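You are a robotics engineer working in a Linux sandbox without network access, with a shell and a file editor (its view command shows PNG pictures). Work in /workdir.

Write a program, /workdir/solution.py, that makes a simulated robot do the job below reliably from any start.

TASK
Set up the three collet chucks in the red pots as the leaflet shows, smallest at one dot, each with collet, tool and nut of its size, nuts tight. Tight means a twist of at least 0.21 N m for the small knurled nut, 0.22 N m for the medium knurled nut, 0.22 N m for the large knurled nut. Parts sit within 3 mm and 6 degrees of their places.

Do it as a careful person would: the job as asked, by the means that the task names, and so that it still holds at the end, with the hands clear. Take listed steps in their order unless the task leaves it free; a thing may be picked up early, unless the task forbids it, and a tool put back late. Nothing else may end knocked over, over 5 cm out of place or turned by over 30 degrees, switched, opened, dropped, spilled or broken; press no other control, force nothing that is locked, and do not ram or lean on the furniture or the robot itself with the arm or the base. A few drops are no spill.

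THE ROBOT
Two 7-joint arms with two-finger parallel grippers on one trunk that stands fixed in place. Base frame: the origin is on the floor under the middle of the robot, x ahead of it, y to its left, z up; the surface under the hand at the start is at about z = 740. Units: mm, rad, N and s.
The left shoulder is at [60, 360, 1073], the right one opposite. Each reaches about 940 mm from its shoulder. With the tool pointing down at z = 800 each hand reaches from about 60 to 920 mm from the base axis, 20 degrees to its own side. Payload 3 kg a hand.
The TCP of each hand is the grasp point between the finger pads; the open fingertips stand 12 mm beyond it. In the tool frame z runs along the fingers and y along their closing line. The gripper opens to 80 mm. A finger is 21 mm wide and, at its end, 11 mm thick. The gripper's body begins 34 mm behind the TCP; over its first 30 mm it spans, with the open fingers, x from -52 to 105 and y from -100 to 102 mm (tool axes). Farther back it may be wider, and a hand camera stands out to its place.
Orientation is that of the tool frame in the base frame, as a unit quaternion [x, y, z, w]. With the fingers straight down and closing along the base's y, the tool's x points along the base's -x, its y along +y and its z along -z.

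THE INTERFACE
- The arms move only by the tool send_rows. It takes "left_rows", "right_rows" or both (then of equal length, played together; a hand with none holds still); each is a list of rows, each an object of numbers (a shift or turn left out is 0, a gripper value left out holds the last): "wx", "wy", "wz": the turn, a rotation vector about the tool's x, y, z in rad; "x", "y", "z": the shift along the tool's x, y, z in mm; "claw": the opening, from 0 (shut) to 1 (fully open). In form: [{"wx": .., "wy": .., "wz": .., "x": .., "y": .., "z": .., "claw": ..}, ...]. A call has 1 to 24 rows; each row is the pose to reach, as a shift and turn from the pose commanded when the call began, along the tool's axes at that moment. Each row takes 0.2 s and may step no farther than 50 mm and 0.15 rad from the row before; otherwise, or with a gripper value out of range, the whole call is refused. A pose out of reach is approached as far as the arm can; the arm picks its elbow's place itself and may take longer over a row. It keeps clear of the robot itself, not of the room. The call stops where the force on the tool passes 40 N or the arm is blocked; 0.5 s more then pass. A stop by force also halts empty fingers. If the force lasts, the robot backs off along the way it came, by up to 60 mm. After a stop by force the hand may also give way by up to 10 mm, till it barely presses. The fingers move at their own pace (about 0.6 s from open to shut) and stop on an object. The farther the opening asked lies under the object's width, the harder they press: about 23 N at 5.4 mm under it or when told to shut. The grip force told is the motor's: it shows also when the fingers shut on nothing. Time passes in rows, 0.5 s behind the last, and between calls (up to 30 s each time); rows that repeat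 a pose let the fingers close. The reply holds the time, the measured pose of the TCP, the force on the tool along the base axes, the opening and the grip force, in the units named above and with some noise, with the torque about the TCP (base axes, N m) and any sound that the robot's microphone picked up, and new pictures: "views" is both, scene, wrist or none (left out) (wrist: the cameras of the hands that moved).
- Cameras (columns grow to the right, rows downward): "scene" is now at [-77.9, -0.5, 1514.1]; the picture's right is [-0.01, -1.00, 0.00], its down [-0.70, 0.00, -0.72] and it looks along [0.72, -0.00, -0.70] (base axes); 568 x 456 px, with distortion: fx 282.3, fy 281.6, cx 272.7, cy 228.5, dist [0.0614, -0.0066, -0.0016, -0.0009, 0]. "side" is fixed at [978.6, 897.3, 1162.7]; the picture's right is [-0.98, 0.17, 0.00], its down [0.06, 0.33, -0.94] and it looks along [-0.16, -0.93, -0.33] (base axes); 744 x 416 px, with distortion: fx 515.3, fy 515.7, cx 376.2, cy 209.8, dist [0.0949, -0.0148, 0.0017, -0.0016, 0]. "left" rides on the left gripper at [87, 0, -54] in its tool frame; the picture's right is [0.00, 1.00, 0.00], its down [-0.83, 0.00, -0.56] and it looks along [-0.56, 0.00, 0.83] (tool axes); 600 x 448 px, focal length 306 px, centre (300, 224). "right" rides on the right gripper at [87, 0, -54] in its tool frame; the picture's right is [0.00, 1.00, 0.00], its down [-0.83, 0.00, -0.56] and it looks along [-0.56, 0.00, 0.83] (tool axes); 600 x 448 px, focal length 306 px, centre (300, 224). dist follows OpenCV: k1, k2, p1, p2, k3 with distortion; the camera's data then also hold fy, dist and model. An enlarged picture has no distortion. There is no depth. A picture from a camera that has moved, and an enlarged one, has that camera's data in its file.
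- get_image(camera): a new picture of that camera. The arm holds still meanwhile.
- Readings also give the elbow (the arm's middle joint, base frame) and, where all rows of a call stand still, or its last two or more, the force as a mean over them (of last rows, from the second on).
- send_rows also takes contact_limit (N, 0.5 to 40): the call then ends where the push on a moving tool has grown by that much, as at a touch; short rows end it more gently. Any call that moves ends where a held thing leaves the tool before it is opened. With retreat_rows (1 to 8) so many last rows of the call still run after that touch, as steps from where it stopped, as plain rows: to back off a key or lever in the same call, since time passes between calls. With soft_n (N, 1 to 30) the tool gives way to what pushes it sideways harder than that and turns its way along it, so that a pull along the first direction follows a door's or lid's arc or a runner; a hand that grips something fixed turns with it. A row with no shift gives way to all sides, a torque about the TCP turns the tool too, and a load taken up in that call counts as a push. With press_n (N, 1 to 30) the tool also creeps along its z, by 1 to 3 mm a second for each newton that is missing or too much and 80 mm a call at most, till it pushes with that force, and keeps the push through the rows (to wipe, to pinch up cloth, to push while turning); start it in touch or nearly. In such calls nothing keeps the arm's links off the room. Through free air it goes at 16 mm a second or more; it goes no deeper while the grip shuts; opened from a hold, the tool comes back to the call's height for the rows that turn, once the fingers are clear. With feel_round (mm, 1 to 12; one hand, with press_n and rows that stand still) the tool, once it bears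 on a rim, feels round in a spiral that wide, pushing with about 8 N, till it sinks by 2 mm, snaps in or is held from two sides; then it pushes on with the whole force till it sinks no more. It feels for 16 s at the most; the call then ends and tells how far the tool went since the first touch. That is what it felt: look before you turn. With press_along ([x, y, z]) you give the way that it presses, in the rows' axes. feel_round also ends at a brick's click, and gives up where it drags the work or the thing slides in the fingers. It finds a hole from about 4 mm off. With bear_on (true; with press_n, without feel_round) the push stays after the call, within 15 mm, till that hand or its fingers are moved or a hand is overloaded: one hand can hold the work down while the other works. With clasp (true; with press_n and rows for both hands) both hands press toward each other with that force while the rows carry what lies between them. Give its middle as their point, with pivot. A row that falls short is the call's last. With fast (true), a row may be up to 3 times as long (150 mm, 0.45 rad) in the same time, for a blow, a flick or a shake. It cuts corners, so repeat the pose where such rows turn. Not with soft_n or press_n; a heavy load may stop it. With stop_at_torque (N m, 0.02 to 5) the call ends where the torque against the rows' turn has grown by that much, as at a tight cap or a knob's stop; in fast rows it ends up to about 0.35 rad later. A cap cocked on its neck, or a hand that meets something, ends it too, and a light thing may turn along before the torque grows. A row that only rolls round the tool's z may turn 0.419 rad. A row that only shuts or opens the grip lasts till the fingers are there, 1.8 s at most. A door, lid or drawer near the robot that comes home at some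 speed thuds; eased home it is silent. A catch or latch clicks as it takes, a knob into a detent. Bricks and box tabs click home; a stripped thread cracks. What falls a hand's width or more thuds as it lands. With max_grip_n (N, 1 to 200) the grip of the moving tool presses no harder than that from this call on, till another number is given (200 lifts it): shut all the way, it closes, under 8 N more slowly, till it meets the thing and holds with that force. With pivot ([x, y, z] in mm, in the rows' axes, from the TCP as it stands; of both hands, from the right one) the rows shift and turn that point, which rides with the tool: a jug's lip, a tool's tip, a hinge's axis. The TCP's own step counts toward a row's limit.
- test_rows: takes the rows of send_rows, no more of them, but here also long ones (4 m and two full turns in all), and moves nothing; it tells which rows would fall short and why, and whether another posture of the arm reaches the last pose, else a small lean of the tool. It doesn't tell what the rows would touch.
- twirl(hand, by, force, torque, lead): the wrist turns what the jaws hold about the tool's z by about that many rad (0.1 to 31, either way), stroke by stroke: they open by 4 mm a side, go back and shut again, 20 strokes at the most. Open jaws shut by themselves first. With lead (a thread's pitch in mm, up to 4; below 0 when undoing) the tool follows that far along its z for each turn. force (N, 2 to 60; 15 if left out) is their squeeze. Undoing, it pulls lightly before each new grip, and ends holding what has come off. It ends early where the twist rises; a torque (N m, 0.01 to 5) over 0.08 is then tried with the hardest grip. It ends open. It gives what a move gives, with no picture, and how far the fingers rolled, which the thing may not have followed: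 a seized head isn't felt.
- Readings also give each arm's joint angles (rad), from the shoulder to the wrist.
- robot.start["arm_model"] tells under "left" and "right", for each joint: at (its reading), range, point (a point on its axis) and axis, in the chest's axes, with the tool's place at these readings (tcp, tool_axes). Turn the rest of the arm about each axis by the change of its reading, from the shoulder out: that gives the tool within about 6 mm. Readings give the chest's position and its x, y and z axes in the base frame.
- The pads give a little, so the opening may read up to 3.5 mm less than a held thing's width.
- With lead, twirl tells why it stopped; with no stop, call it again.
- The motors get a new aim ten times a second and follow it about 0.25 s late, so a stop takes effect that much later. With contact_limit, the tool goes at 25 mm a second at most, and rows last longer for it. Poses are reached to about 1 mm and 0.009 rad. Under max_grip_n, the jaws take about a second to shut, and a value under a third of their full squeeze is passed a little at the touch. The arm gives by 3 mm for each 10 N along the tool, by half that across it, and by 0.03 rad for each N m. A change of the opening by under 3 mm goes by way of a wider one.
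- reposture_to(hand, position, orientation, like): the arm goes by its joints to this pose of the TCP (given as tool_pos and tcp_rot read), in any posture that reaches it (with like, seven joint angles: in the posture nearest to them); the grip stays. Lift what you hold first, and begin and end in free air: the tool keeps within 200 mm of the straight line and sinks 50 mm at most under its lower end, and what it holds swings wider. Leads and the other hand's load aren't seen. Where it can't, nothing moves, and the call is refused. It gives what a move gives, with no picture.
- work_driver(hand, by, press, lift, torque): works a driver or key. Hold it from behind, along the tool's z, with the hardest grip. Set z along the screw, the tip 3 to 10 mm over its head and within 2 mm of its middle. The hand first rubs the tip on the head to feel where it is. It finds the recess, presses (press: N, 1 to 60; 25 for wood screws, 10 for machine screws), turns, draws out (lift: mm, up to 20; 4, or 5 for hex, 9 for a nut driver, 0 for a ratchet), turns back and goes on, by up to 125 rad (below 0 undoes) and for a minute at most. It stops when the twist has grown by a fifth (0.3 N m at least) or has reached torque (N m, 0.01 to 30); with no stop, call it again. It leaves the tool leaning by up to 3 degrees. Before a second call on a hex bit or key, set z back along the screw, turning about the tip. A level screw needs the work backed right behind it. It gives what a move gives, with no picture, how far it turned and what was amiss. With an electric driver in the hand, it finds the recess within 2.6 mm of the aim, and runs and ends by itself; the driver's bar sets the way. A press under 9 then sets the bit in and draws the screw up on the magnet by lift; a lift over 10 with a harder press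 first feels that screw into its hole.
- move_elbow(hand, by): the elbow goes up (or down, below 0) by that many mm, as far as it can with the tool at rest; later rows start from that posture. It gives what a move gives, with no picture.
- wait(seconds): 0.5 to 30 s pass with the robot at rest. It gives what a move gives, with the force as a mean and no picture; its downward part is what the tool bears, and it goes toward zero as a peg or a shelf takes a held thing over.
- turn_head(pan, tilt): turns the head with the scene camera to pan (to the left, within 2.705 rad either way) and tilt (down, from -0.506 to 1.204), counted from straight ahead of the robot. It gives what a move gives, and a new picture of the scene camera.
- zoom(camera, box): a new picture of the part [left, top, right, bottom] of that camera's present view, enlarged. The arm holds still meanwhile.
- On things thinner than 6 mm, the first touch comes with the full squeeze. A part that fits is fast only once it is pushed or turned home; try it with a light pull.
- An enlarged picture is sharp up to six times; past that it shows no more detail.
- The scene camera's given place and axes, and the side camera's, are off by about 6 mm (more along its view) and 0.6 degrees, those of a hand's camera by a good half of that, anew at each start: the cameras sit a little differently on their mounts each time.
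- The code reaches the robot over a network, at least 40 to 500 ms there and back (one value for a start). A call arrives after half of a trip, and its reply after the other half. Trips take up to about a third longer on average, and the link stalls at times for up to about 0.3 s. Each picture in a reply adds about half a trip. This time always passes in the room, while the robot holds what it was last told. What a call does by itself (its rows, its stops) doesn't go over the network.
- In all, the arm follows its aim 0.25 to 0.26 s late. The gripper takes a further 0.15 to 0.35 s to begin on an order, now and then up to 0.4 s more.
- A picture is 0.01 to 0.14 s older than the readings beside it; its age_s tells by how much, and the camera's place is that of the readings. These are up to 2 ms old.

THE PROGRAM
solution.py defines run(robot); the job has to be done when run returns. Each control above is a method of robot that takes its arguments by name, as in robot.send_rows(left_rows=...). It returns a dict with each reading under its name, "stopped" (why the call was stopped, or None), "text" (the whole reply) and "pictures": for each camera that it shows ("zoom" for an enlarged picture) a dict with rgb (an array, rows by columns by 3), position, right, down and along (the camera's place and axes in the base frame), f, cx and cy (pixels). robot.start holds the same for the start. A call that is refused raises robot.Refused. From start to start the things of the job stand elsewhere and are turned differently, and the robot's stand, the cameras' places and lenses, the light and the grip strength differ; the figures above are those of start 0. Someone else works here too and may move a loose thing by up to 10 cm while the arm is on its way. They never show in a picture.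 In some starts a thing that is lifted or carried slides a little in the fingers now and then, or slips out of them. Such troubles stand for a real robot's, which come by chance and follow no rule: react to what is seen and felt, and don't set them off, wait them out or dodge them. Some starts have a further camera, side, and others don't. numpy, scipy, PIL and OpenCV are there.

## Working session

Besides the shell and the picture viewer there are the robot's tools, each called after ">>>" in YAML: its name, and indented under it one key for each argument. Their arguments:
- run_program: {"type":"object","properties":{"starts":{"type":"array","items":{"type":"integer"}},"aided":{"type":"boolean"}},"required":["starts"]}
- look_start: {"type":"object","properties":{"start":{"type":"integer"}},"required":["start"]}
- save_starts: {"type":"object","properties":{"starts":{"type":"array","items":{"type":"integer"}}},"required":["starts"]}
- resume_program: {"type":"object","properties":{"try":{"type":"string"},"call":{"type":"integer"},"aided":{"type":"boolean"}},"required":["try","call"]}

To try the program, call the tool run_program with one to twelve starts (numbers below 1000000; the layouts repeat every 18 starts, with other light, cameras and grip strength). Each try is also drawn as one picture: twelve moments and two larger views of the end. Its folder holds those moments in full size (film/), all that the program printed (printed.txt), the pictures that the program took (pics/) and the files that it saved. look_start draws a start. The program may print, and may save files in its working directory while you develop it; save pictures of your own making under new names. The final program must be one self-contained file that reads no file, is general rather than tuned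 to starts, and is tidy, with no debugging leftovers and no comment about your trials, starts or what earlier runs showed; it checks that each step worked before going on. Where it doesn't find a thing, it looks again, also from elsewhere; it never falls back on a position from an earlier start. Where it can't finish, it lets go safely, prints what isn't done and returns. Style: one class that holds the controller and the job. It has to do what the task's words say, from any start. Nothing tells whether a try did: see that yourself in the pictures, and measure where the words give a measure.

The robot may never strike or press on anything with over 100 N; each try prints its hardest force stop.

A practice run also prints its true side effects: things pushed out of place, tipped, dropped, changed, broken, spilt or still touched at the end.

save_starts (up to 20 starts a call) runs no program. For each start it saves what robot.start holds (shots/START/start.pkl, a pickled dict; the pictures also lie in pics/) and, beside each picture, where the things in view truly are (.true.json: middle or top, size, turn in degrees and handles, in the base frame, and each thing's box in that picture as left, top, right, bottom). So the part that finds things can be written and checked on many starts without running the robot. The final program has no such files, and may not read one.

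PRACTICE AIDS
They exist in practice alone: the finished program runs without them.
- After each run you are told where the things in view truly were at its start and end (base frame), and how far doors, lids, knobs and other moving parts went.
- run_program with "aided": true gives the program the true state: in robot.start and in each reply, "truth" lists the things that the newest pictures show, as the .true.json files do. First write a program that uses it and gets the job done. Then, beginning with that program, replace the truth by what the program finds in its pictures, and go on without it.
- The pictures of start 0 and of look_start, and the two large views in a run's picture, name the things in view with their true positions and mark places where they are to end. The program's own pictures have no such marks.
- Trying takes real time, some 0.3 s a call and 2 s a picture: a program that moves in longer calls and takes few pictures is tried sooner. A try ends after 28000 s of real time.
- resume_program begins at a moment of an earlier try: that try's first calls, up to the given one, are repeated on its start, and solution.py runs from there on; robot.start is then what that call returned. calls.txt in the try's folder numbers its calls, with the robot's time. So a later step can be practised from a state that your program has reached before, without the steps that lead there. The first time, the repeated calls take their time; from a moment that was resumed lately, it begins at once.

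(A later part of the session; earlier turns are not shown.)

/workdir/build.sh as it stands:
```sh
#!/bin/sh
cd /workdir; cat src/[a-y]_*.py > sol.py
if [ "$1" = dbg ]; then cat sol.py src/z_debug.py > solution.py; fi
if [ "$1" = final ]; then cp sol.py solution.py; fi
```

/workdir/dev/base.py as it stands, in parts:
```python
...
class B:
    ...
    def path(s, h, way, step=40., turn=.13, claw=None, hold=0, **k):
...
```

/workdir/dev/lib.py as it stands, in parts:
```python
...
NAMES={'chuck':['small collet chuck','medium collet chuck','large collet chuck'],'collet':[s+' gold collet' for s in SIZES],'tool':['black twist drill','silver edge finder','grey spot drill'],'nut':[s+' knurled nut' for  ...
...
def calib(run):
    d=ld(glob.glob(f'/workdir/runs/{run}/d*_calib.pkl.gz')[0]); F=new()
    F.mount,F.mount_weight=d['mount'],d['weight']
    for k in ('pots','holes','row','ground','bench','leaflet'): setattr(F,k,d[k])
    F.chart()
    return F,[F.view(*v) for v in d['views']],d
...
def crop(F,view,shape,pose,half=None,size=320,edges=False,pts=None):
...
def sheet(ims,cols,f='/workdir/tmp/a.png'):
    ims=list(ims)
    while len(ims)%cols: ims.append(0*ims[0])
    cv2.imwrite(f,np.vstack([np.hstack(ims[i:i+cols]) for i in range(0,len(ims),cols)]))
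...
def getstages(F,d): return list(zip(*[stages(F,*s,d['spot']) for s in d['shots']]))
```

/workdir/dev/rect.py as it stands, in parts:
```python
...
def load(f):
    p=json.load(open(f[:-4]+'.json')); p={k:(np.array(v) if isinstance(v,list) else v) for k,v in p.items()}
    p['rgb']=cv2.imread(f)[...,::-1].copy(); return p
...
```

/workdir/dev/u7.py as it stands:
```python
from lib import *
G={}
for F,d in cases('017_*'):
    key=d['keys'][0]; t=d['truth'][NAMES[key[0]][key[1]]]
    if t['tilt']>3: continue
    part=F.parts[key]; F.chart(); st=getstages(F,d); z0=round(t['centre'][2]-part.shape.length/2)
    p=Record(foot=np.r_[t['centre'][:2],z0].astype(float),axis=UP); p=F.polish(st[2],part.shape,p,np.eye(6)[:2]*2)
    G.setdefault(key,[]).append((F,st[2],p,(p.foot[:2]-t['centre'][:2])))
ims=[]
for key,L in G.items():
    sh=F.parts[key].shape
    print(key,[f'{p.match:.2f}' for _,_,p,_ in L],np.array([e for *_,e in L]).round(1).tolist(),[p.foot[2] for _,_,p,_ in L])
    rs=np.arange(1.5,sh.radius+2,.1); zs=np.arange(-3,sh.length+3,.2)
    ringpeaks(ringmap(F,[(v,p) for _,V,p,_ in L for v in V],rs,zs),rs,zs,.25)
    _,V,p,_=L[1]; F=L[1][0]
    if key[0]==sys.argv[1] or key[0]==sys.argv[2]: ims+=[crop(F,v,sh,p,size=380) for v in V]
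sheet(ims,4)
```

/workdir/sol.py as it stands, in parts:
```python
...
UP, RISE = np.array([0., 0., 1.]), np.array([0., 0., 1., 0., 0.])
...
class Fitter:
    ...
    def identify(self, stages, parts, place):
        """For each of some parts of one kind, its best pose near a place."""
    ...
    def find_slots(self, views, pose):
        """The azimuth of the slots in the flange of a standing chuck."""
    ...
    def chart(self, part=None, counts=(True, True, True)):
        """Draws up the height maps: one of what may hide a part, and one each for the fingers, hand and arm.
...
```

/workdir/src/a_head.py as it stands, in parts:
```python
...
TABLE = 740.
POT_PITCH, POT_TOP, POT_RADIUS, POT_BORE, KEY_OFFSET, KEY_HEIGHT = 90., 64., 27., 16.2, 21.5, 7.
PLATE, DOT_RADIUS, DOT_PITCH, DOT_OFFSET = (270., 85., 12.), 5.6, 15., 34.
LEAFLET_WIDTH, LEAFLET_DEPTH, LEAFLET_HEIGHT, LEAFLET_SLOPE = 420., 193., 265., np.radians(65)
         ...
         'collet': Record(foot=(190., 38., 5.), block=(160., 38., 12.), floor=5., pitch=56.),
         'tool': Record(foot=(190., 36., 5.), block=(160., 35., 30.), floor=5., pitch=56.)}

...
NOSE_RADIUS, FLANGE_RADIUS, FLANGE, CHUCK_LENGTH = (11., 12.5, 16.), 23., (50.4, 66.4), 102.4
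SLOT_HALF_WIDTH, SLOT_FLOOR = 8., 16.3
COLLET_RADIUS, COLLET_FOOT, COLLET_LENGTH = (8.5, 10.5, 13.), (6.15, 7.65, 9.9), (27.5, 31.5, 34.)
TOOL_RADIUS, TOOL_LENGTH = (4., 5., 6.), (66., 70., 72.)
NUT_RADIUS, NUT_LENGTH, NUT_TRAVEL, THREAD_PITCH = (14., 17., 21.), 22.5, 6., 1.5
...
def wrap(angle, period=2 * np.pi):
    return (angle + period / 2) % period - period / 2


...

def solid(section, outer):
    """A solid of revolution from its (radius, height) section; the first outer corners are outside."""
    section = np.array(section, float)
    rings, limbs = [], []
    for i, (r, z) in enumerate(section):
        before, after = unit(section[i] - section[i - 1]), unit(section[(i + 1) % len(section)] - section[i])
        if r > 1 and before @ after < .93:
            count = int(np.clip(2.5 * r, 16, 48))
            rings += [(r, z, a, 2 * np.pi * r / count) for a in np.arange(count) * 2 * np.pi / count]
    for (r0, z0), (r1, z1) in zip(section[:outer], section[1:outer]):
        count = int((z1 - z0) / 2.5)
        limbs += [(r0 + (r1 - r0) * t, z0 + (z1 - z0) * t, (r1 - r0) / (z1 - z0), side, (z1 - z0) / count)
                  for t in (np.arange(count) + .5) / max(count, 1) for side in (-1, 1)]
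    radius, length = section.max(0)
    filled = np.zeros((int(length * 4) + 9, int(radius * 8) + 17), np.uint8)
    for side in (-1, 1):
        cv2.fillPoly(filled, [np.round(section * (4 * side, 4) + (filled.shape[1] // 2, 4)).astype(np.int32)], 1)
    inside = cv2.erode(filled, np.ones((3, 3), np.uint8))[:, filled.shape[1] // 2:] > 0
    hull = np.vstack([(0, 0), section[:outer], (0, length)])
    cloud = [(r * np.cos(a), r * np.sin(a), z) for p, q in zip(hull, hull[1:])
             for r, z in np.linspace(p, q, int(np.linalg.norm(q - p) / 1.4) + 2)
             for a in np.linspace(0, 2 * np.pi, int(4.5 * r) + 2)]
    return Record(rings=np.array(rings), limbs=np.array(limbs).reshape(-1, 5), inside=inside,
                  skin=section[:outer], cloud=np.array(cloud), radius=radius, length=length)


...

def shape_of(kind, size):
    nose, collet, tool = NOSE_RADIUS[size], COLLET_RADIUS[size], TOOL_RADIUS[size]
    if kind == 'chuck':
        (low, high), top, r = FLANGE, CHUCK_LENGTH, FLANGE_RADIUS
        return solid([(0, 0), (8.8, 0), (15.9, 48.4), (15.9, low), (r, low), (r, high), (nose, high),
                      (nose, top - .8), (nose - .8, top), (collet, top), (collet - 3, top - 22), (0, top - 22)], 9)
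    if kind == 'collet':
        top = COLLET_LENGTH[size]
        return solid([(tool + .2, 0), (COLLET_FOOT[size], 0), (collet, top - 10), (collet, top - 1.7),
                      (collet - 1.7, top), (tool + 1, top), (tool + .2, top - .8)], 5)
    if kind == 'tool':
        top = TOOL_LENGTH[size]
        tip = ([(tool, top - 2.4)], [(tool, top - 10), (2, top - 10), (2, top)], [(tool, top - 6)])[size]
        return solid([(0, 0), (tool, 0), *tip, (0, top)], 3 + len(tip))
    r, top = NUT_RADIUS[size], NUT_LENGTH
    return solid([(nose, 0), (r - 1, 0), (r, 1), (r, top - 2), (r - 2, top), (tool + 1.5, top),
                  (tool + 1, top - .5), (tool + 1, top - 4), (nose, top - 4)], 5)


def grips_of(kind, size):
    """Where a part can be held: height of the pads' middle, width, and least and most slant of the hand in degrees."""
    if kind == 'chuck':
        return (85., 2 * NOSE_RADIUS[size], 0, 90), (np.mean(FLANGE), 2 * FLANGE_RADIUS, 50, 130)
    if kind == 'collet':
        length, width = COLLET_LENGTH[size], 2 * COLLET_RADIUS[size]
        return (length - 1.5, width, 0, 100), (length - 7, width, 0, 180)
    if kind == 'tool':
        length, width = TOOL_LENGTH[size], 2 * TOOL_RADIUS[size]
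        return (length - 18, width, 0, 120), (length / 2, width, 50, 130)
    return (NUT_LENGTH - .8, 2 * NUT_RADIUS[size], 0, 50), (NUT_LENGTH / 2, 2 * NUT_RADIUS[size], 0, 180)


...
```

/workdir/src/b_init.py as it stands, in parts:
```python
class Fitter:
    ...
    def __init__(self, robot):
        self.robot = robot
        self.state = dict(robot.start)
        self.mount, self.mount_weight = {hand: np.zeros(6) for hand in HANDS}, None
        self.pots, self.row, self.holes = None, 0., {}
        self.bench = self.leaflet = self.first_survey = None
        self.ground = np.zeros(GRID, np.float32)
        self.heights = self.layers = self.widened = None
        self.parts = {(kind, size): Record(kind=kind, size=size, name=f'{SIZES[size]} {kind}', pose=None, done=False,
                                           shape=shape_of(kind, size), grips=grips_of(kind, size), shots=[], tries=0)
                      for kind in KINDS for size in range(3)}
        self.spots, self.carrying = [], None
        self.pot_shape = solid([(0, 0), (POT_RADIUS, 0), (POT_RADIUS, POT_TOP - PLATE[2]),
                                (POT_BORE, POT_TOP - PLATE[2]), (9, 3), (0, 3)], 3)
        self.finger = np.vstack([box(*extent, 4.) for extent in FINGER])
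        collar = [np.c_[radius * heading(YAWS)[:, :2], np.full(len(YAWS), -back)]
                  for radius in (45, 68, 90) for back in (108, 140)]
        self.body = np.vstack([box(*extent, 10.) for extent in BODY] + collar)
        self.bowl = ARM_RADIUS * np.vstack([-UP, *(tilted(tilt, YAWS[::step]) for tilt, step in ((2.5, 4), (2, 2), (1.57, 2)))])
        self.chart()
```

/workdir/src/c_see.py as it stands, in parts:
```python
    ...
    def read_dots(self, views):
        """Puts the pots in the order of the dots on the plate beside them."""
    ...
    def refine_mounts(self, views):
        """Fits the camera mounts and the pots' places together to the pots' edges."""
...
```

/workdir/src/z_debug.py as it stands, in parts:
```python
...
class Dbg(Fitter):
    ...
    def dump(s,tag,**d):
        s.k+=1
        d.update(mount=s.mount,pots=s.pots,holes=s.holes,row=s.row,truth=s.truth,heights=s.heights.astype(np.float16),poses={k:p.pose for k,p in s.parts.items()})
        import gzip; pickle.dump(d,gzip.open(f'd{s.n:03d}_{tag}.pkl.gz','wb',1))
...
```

View /workdir/tmp/a.png

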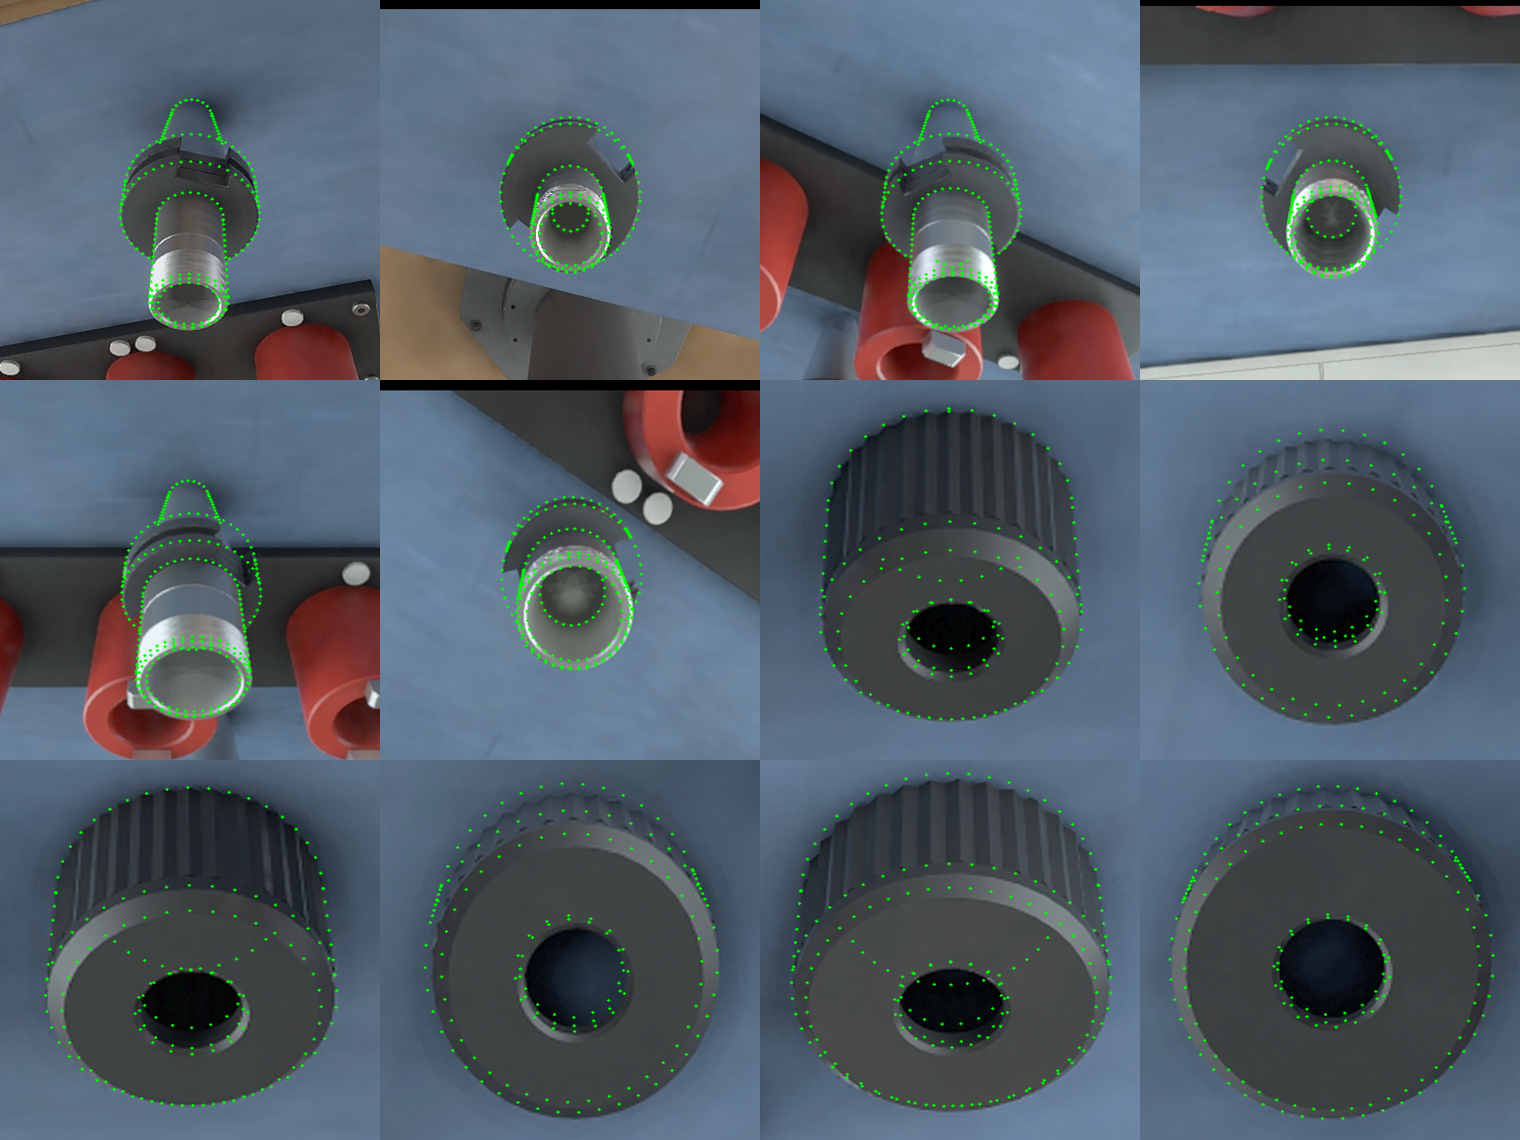

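```bash
cd /workdir && python3 - <<'E'
s=open('src/a_head.py').read()
a=s.index('def solid('); b=s.index('    for (r0, z0), (r1, z1) in zip(section[:outer]')
s=s[:a]+'''def solid(skin, hollow, circles):
    """A solid of revolution: its outside upward, its inside downward and the circles that show, as (radius, height)."""
    skin, section = np.array(skin, float), np.array(skin + hollow, float)
    rings, limbs = [], []
    for r, z in circles:
        count = int(np.clip(2.5 * r, 16, 48))
        rings += [(r, z, a, 2 * np.pi * r / count) for a in np.arange(count) * 2 * np.pi / count]
'''+s[b:]
s=s.replace("zip(section[:outer], section[1:outer])","zip(skin, skin[1:])").replace("np.vstack([(0, 0), section[:outer], (0, length)])","np.vstack([(0, 0), skin, (0, length)])").replace("skin=section[:outer]","skin=skin")
a=s.index('def shape_of'); b=s.index('def grips_of')
s=s[:a]+'''def shape_of(kind, size):
    nose, collet, tool = NOSE_RADIUS[size], COLLET_RADIUS[size], TOOL_RADIUS[size]
    if kind == 'chuck':
        (low, high), top, r = FLANGE, CHUCK_LENGTH, FLANGE_RADIUS
        flange = [(r, low + .6), (r, low + 6.8), (r, high - 5.2), (r, high - .7)]
        crown = [(nose, high), (nose, top - 11.2), (nose, top - .7), (nose - .9, top)]
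        return solid([(8.8, 0), (15.9, low - 2), (15.9, low), *flange, *crown],
                     [(collet + .7, top), (collet, top - .7), (collet - 3, top - 22), (0, top - 22), (0, 0)],
                     [(8.8, 0), *flange, *crown, (collet, top - .7)])
    if kind == 'collet':
        top = COLLET_LENGTH[size]
        foot, crown = (COLLET_FOOT[size], .3), [(collet, top - 1.6), (collet - 1.25, top)]
        bore = [(tool + .2, top - .8), (tool + .2, 0)]
        return solid([(foot[0] - .3, 0), foot, (collet, top - 11), *crown], [(tool + 1, top), *bore], [foot, *crown, *bore])
    if kind == 'tool':
        top = TOOL_LENGTH[size]
        tip = ([(tool, top - 2.4)], [(tool, top - 17.5), (tool, top - 8.8), (2, top - 8.6), (2, top)], [(tool, top - 5.5)])
        return solid([(tool, 0), *tip[size], (0, top)], [(0, 0)], [(tool, 0), *tip[size]])
    r, top = NUT_RADIUS[size] - .15, NUT_LENGTH
    skin, hole = [(r - .4, 0), (r, .4), (r, top - 2.3), (r - 2.15, top)], [(tool + .85, top - .9), (tool + .85, top - 3.6)]
    return solid(skin, [(tool + 1.7, top), *hole, (nose, top - 3.6), (nose, 0)], [*skin[1:], *hole, (nose, 0)])


'''+s[b:]
s=s.replace("90., 64., 27., 16.2, 21.5, 7.","90., 63.3, 27., 16.2, 21.5, 7.").replace("(270., 85., 12.)","(270., 85., 11.4)").replace("block=(160., 35., 30.)","block=(160., 35., 32.)")
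open('src/a_head.py','w').write(s)
s=open('src/b_init.py').read()
a=s.index("        self.pot_shape"); b=s.index("        self.finger =")
s=s[:a]+'''        wall, mouth = [(POT_RADIUS, 0), (POT_RADIUS, POT_TOP - PLATE[2])], (POT_BORE, POT_TOP - PLATE[2])
        self.pot_shape = solid(wall, [mouth, (9, 3), (0, 3), (0, 0)], [*wall, mouth])
'''+s[b:]
open('src/b_init.py','w').write(s)
E
./build.sh; cd dev; cat >> lib.py <<'E'
import os
def recal(run):
    F,V,d=calib(run); F.refine_mounts(V); F.read_dots(V[12:]); pickle.dump((F.mount,F.pots,F.row),open(f'/workdir/tmp/m_{run}.pkl','wb')); return F
_cases=cases
def cases(pattern):
    for F,d in _cases(pattern):
        f=f'/workdir/tmp/m_{d["name"].split("/")[0]}.pkl'
        if os.path.exists(f): F.mount,F.pots,F.row=pickle.load(open(f,'rb'))
        yield F,d
E
export OMP_NUM_THREADS=1; python3 - <<'E'
from lib import *
for n in (0,4,7,8,11,17):
    F=recal(f'017_start{n}'); print(n,F.pots.ravel(),*[m*[1,1,1,57,57,57] for m in F.mount.values()])
E
sed -i 's/np.array(\[e for \*_,e in L\]).round(1).tolist(),\[p.foot\[2\] for _,_,p,_ in L\]/np.array([e for *_,e in L]).mean(0)/; s/rs,zs,.25)/rs,zs,.33)/' u7.py;  timeout 560 python3 u7.py collet tool
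```

```text
0 [ 729.81 -139.99  729.76  -50.    729.71   39.9 ] [ 2.14  0.2   5.87 -0.08  0.13  0.08] [-0.1   4.71  4.34 -0.   -0.1  -0.05]
4 [ 570.09   39.98  570.12  -50.02  570.13 -139.89] [1.25 0.29 3.82 0.1  0.05 0.16] [ 1.23  0.4   1.37  0.14 -0.46  0.18]
7 [619.72  89.53 619.78  -0.41 619.8  -90.44] [-1.16  1.96  1.17 -0.01  0.03  0.13] [-0.31 -0.61 -7.2  -0.31  0.2   0.25]
8 [570.03 239.83 570.03 149.91 570.07  60.  ] [ 1.47 -0.84 -1.5   0.06 -0.27  0.37] [-1.    0.14  3.42  0.44 -0.23  0.03]
11 [519.8  139.63 519.79  49.7  519.71 -40.22] [-4.12  5.33 -3.94 -0.04  0.08 -0.25] [-2.83  0.3   5.47 -0.15  0.45 -0.2 ]
17 [520.04 139.52 520.    49.59 519.91 -40.35] [ 0.16  3.92  0.11 -0.14  0.16  0.12] [-1.35  1.88 -5.03  0.04 -0.47 -0.03]
('chuck', 0) ['0.47', '0.36', '0.38', '0.37', '0.33'] [-0.2  -0.24]
   far (8.2,103.8)40 (10.2,102.4)33 (8.5,101.8)52 (11.0,101.6)46 (9.7,100.6)35 (22.8,65.8)34
   near (10.6,103.6)37 (8.6,101.8)51 (11.1,91.2)50 (11.1,84.4)39 (11.0,66.4)49 (23.0,61.0)36 (23.2,57.2)34 (22.9,51.0)43
('chuck', 1) ['0.38', '0.36', '0.38', '0.39', '0.35'] [-0.09 -0.25]
   far (11.5,102.4)49 (10.5,101.6)55 (12.5,101.6)50
   near (12.5,103.6)37 (11.5,102.4)47 (10.5,101.4)48 (12.5,91.0)51 (12.8,80.6)40 (12.7,74.0)35 (12.7,69.8)40 (12.5,66.4)50 (22.8,60.8)35 (23.2,57.2)35 (22.5,50.4)38
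('chuck', 2) ['0.48', '0.37', '0.42', '0.38'] [-0.02  0.15]
   far (12.7,104.2)43 (15.1,102.6)40 (16.0,101.8)51 (13.0,101.8)57 (14.0,100.8)41
   near (15.8,104.6)34 (15.2,102.4)44 (13.0,101.8)54 (16.1,91.2)51 (16.2,78.0)44 (15.9,66.2)55 (23.0,61.0)36 (23.0,57.0)34 (22.7,50.8)40
('collet', 0) ['0.52', '0.36', '0.47', '0.42', '0.50', '0.46'] [-0.14 -0.36]
   far (7.2,27.8)39 (4.2,27.0)49 (8.4,26.4)62
   near (4.1,26.8)52 (8.5,25.8)47 (6.5,3.8)37 (5.9,0.4)48
('collet', 1) ['0.50', '0.39', '0.51', '0.42', '0.52', '0.39'] [-0.19 -0.09]
   far (9.3,31.8)39 (6.0,31.8)37 (5.2,31.0)53 (10.4,30.4)64
   near (9.1,31.8)37 (5.1,31.0)55 (10.5,29.8)52 (8.0,4.0)39 (7.4,0.6)56
('collet', 2) ['0.58', '0.45', '0.52', '0.59', '0.52'] [-0.17 -0.13]
   far (11.7,34.2)51 (7.0,34.2)37 (6.2,33.4)62 (12.9,32.6)66
   near (11.6,34.2)46 (6.2,33.4)61 (13.0,32.2)58 (11.1,10.2)37 (12.1,7.4)43 (10.2,4.4)42 (11.5,3.6)37 (9.6,0.6)44
('tool', 0) ['0.45', '0.42', '0.37', '0.35', '0.43', '0.32'] [-0.15 -0.15]
   far (4.0,63.4)42
   near (5.2,26.6)70 (2.5,22.8)34
('tool', 1) ['0.49', '0.38', '0.47', '0.40', '0.43', '0.40'] [-0.08 -0.11]
   far (2.1,69.4)33 (5.0,61.0)55
   near (4.9,60.8)53 (5.1,52.2)52 (4.3,51.2)46 (2.3,50.4)33 (5.0,30.4)49 (4.1,26.4)45 (6.2,26.4)72 (3.6,22.8)44
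('tool', 2) ['0.44', '0.37', '0.47', '0.30', '0.37', '0.34'] [-0.23 -0.08]
   far (6.0,66.4)34
   near (6.0,30.6)41 (7.2,26.6)67 (4.6,22.8)37
('nut', 0) ['0.41', '0.37', '0.49', '0.53', '0.52', '0.34'] [-0.21 -0.1 ]
   far (11.7,22.6)47 (4.8,22.0)58 (13.7,20.4)63 (4.9,19.2)37
   near (11.6,22.4)44 (4.8,21.6)62 (13.6,20.4)43 (13.9,0.6)50
('nut', 1) ['0.40', '0.37', '0.48', '0.50', '0.40', '0.36'] [-0.1   0.24]
   far (14.7,22.8)50 (6.8,22.6)36 (5.9,22.0)58 (16.7,20.6)66 (6.0,19.2)43
   near (14.6,22.6)46 (5.9,22.0)63 (16.5,20.4)48 (16.8,0.6)45
('nut', 2) ['0.43', '0.36', '0.38', '0.44', '0.40', '0.38'] [-0.28 -0.14]
   far (18.6,23.0)49 (7.7,23.0)36 (6.8,22.4)60 (7.8,21.2)35 (20.6,21.0)66 (7.0,19.4)52
   near (18.6,23.0)44 (6.9,22.2)61 (20.6,20.8)48 (21.0,1.4)42
```

View /workdir/tmp/a.png

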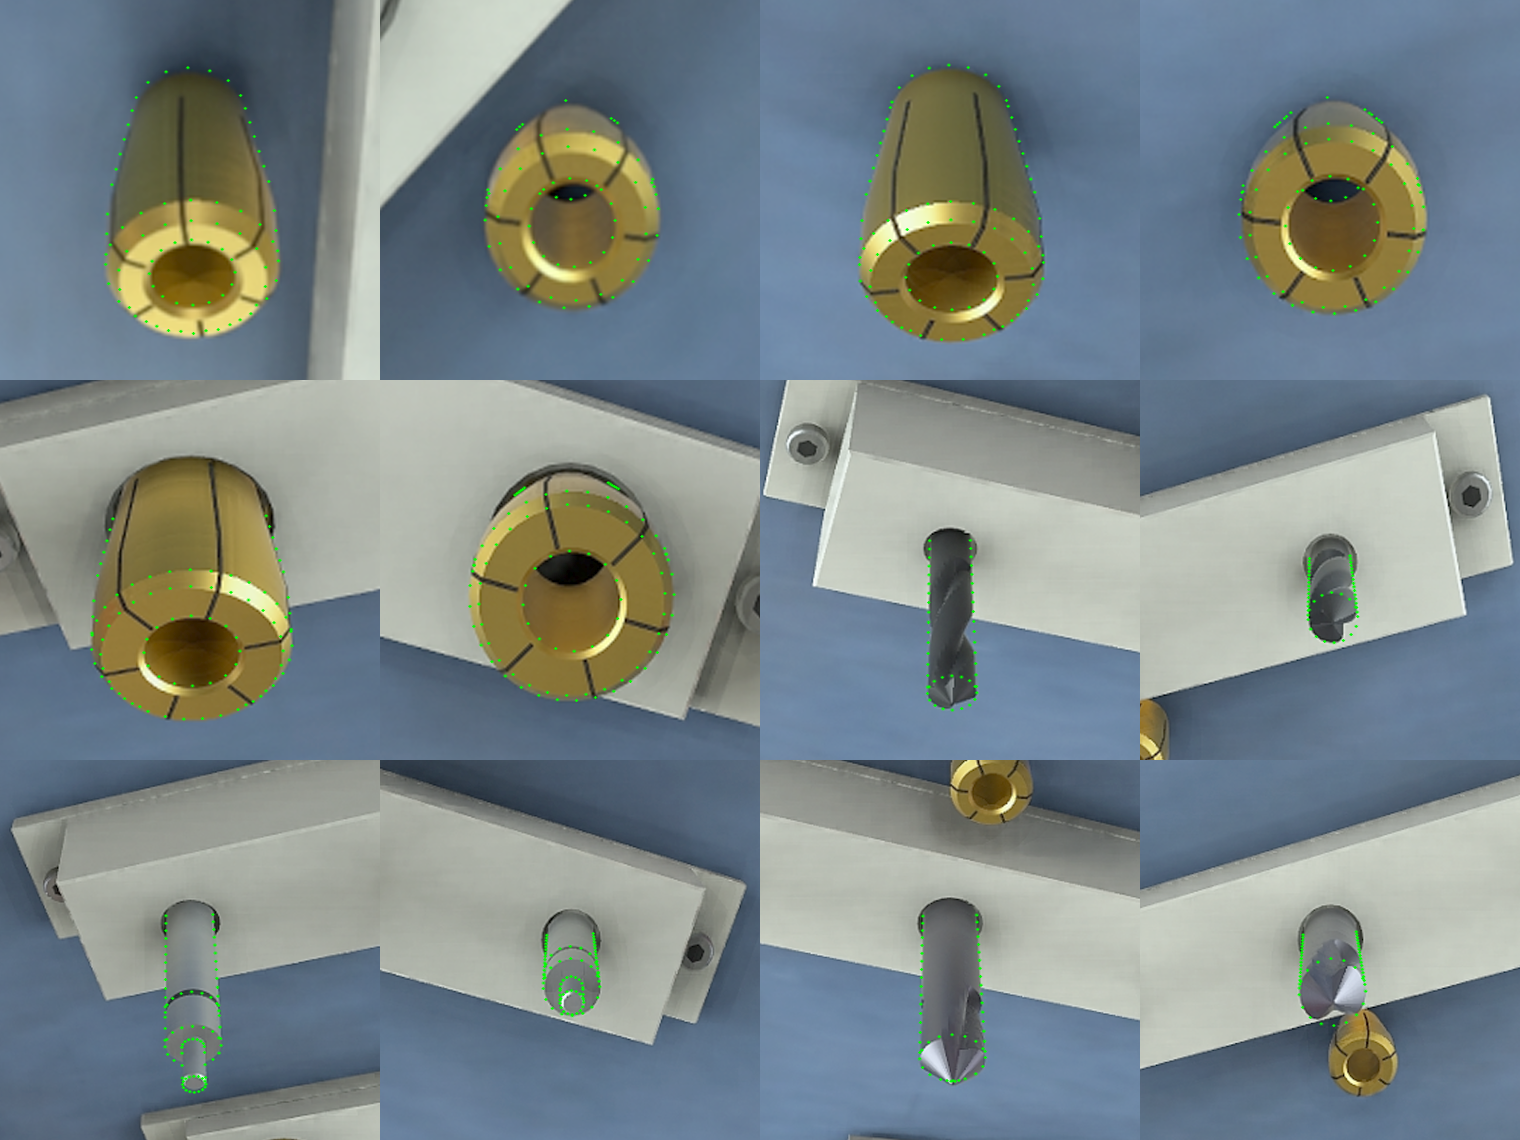

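```bash
cd /workdir && sed -i 's/(6.15, 7.65, 9.9)/(5.95, 7.45, 9.65)/' src/a_head.py && ./build.sh && cd dev && cat > u8.py <<'E'
from lib import *
rng=np.random.default_rng(int(sys.argv[2]) if len(sys.argv)>2 else 0); R={}
for F,d in cases(sys.argv[1]):
    key=d['keys'][0]; t=d['truth'][NAMES[key[0]][key[1]]]; F.chart(); st=getstages(F,d)
    place=d['spot'][:2]+rng.uniform(-5,5,2)*(key[0]!='tool')
    parts=[F.parts[key[0],i] for i in range(3)]; t0=time.process_time(); P=F.identify(st,parts,place); dt=time.process_time()-t0
    p=P[key[1]]; e=p.foot+p.axis*parts[key[1]].shape.length/2-t['centre']; tl=np.degrees(np.arccos(p.axis[2]))
    o=[q for q in P if q is not p]; best=max(P,key=lambda q:q.merit) is p
    junk=max(q.match for k in ('chuck','nut') if k!=key[0] for q in F.identify(st,[F.parts[k,i] for i in range(3)],place)) if 'j' in sys.argv else 0
    R.setdefault(key,[]).append(f"{d['name'][9:-5]}:{p.match*100:.0f}/{max(q.match for q in o)*100:.0f}"+(f"/j{junk*100:.0f}" if junk else '')+('' if best else ' WRONG')+(f' e{e.round(1)} t{tl:.0f}/{t["tilt"]}' if abs(e).max()>1 or abs(tl-t['tilt'])>2 or t['tilt']>3 else '')+f' {dt:.0f}s'*(dt>2))
    if key[0]=='chuck' and t['tilt']<3: R[key][-1]+=f" s{wrap(np.degrees(F.find_slots(st[2],p))-t['yaw']-90,180):.1f}"
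for k,v in R.items(): print(k,' | '.join(v))
E
export OMP_NUM_THREADS=1 OPENBLAS_NUM_THREADS=1; (timeout 570 python3 u8.py '017_start[048]' 0 j > ../tmp/a.txt &  timeout 570 python3 u8.py '017_start*[17]' 0 j > ../tmp/b.txt; wait); cat ../tmp/a.txt ../tmp/b.txt
```

```text
('chuck', 0) 0:47/30/j17 s0.4 | 4:38/23/j11 s-0.3 | 8:33/18/j12 7s s-0.4
('chuck', 1) 0:38/29/j12 s-1.1 | 4:38/23/j21 s-5.1 | 8:35/22/j16 8s s-0.8
('chuck', 2) 0:48/27/j15 s-0.5 | 4:42/21/j14 s-1.5 | 8:38/20/j13 s52.9
('collet', 0) 0:54/12/j16 | 4:43/20/j18 | 8:47/12/j8
('collet', 1) 0:51/19/j19 | 4:43/19/j19 | 8:41/20/j16
('collet', 2) 0:60/24/j19 | 4:62/28/j18 | 8:54/27/j16 e[ 0.2 -0.   0.3] t82/82 4s
('tool', 0) 0:45/22/j24 | 4:35/60/j16 WRONG | 8:53/39/j15 e[-13.6  -4.9 -33.4] t88/0 3s
('tool', 1) 0:49/19/j14 | 4:40/17/j18 | 8:40/18/j16
('tool', 2) 0:44/22/j16 | 4:30/38/j11 WRONG | 8:57/55/j15 e[-16.3 -22.3 -27.7] t90/0 3s
('nut', 0) 0:41/21/j8 | 4:53/23/j8 | 8:33/20/j8 4s
('nut', 1) 0:40/16/j8 | 4:51/17/j11 | 8:34/15/j10 5s
('nut', 2) 0:43/11/j10 | 4:44/10/j9 | 8:37/13/j11 4s
('chuck', 0) 11:31/17/j20 e[-0.9  0.1  0.8] t48/48 8s | 17:36/20/j7 4s s-0.3 | 7:37/21/j11 s-0.6
('chuck', 1) 11:36/26/j10 s1.1 | 17:35/28/j25 e[-0.3  0.1  0.2] t74/74 4s | 7:40/27/j17 s0.1
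('chuck', 2) 11:37/22/j13 s0.1 | 17:39/28/j17 e[-0.2 -0.5  0.2] t74/74 4s | 7:36/22/j18 e[-0.2 -0.6  0.2] t74/74 8s
('collet', 0) 11:38/18/j21 4s | 17:48/15/j13 | 7:50/16/j12
('collet', 1) 11:42/20/j20 | 17:52/21/j14 | 7:54/24/j18
('collet', 2) 11:46/18/j20 | 17:54/26/j17 | 7:53/14/j18
('tool', 0) 11:42/19/j13 | 17:37/27/j19 | 7:42/14/j14
('tool', 1) 11:37/19/j18 | 17:47/18/j19 | 7:42/22/j18
('tool', 2) 11:36/28/j9 3s | 17:47/26/j19 | 7:38/23/j11
('nut', 0) 11:36/18/j9 2s | 17:48/21/j8 | 7:52/16/j7
('nut', 1) 11:37/16/j9 2s | 17:48/15/j8 | 7:40/15/j9
('nut', 2) 11:38/11/j12 2s | 17:38/14/j9 4s | 7:40/12/j9
```

```bash
cd /workdir/dev && cat > u9.py <<'E'
from lib import *
ims=[]
for F,d in cases('017_start[48]'):
    key=d['keys'][0]; t=d['truth'][NAMES[key[0]][key[1]]]
    if (d['name'][9],key) not in (('8',('chuck',2)),('4',('chuck',1)),('8',('chuck',1))): continue
    F.chart(); st=getstages(F,d); part=F.parts[key]; p=F.identify(st,[part],d['spot'][:2])[0]
    for v in st[2]:
        q=Record(foot=p.foot+UP*10,axis=UP)
        ims+=[crop(F,v,part.shape,q,half=36,size=380,pts=False),crop(F,v,part.shape,q,half=36,size=380,pts=False,edges=True)]
sheet(ims,4)
E
python3 u9.py
```

```text
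(no output)
```

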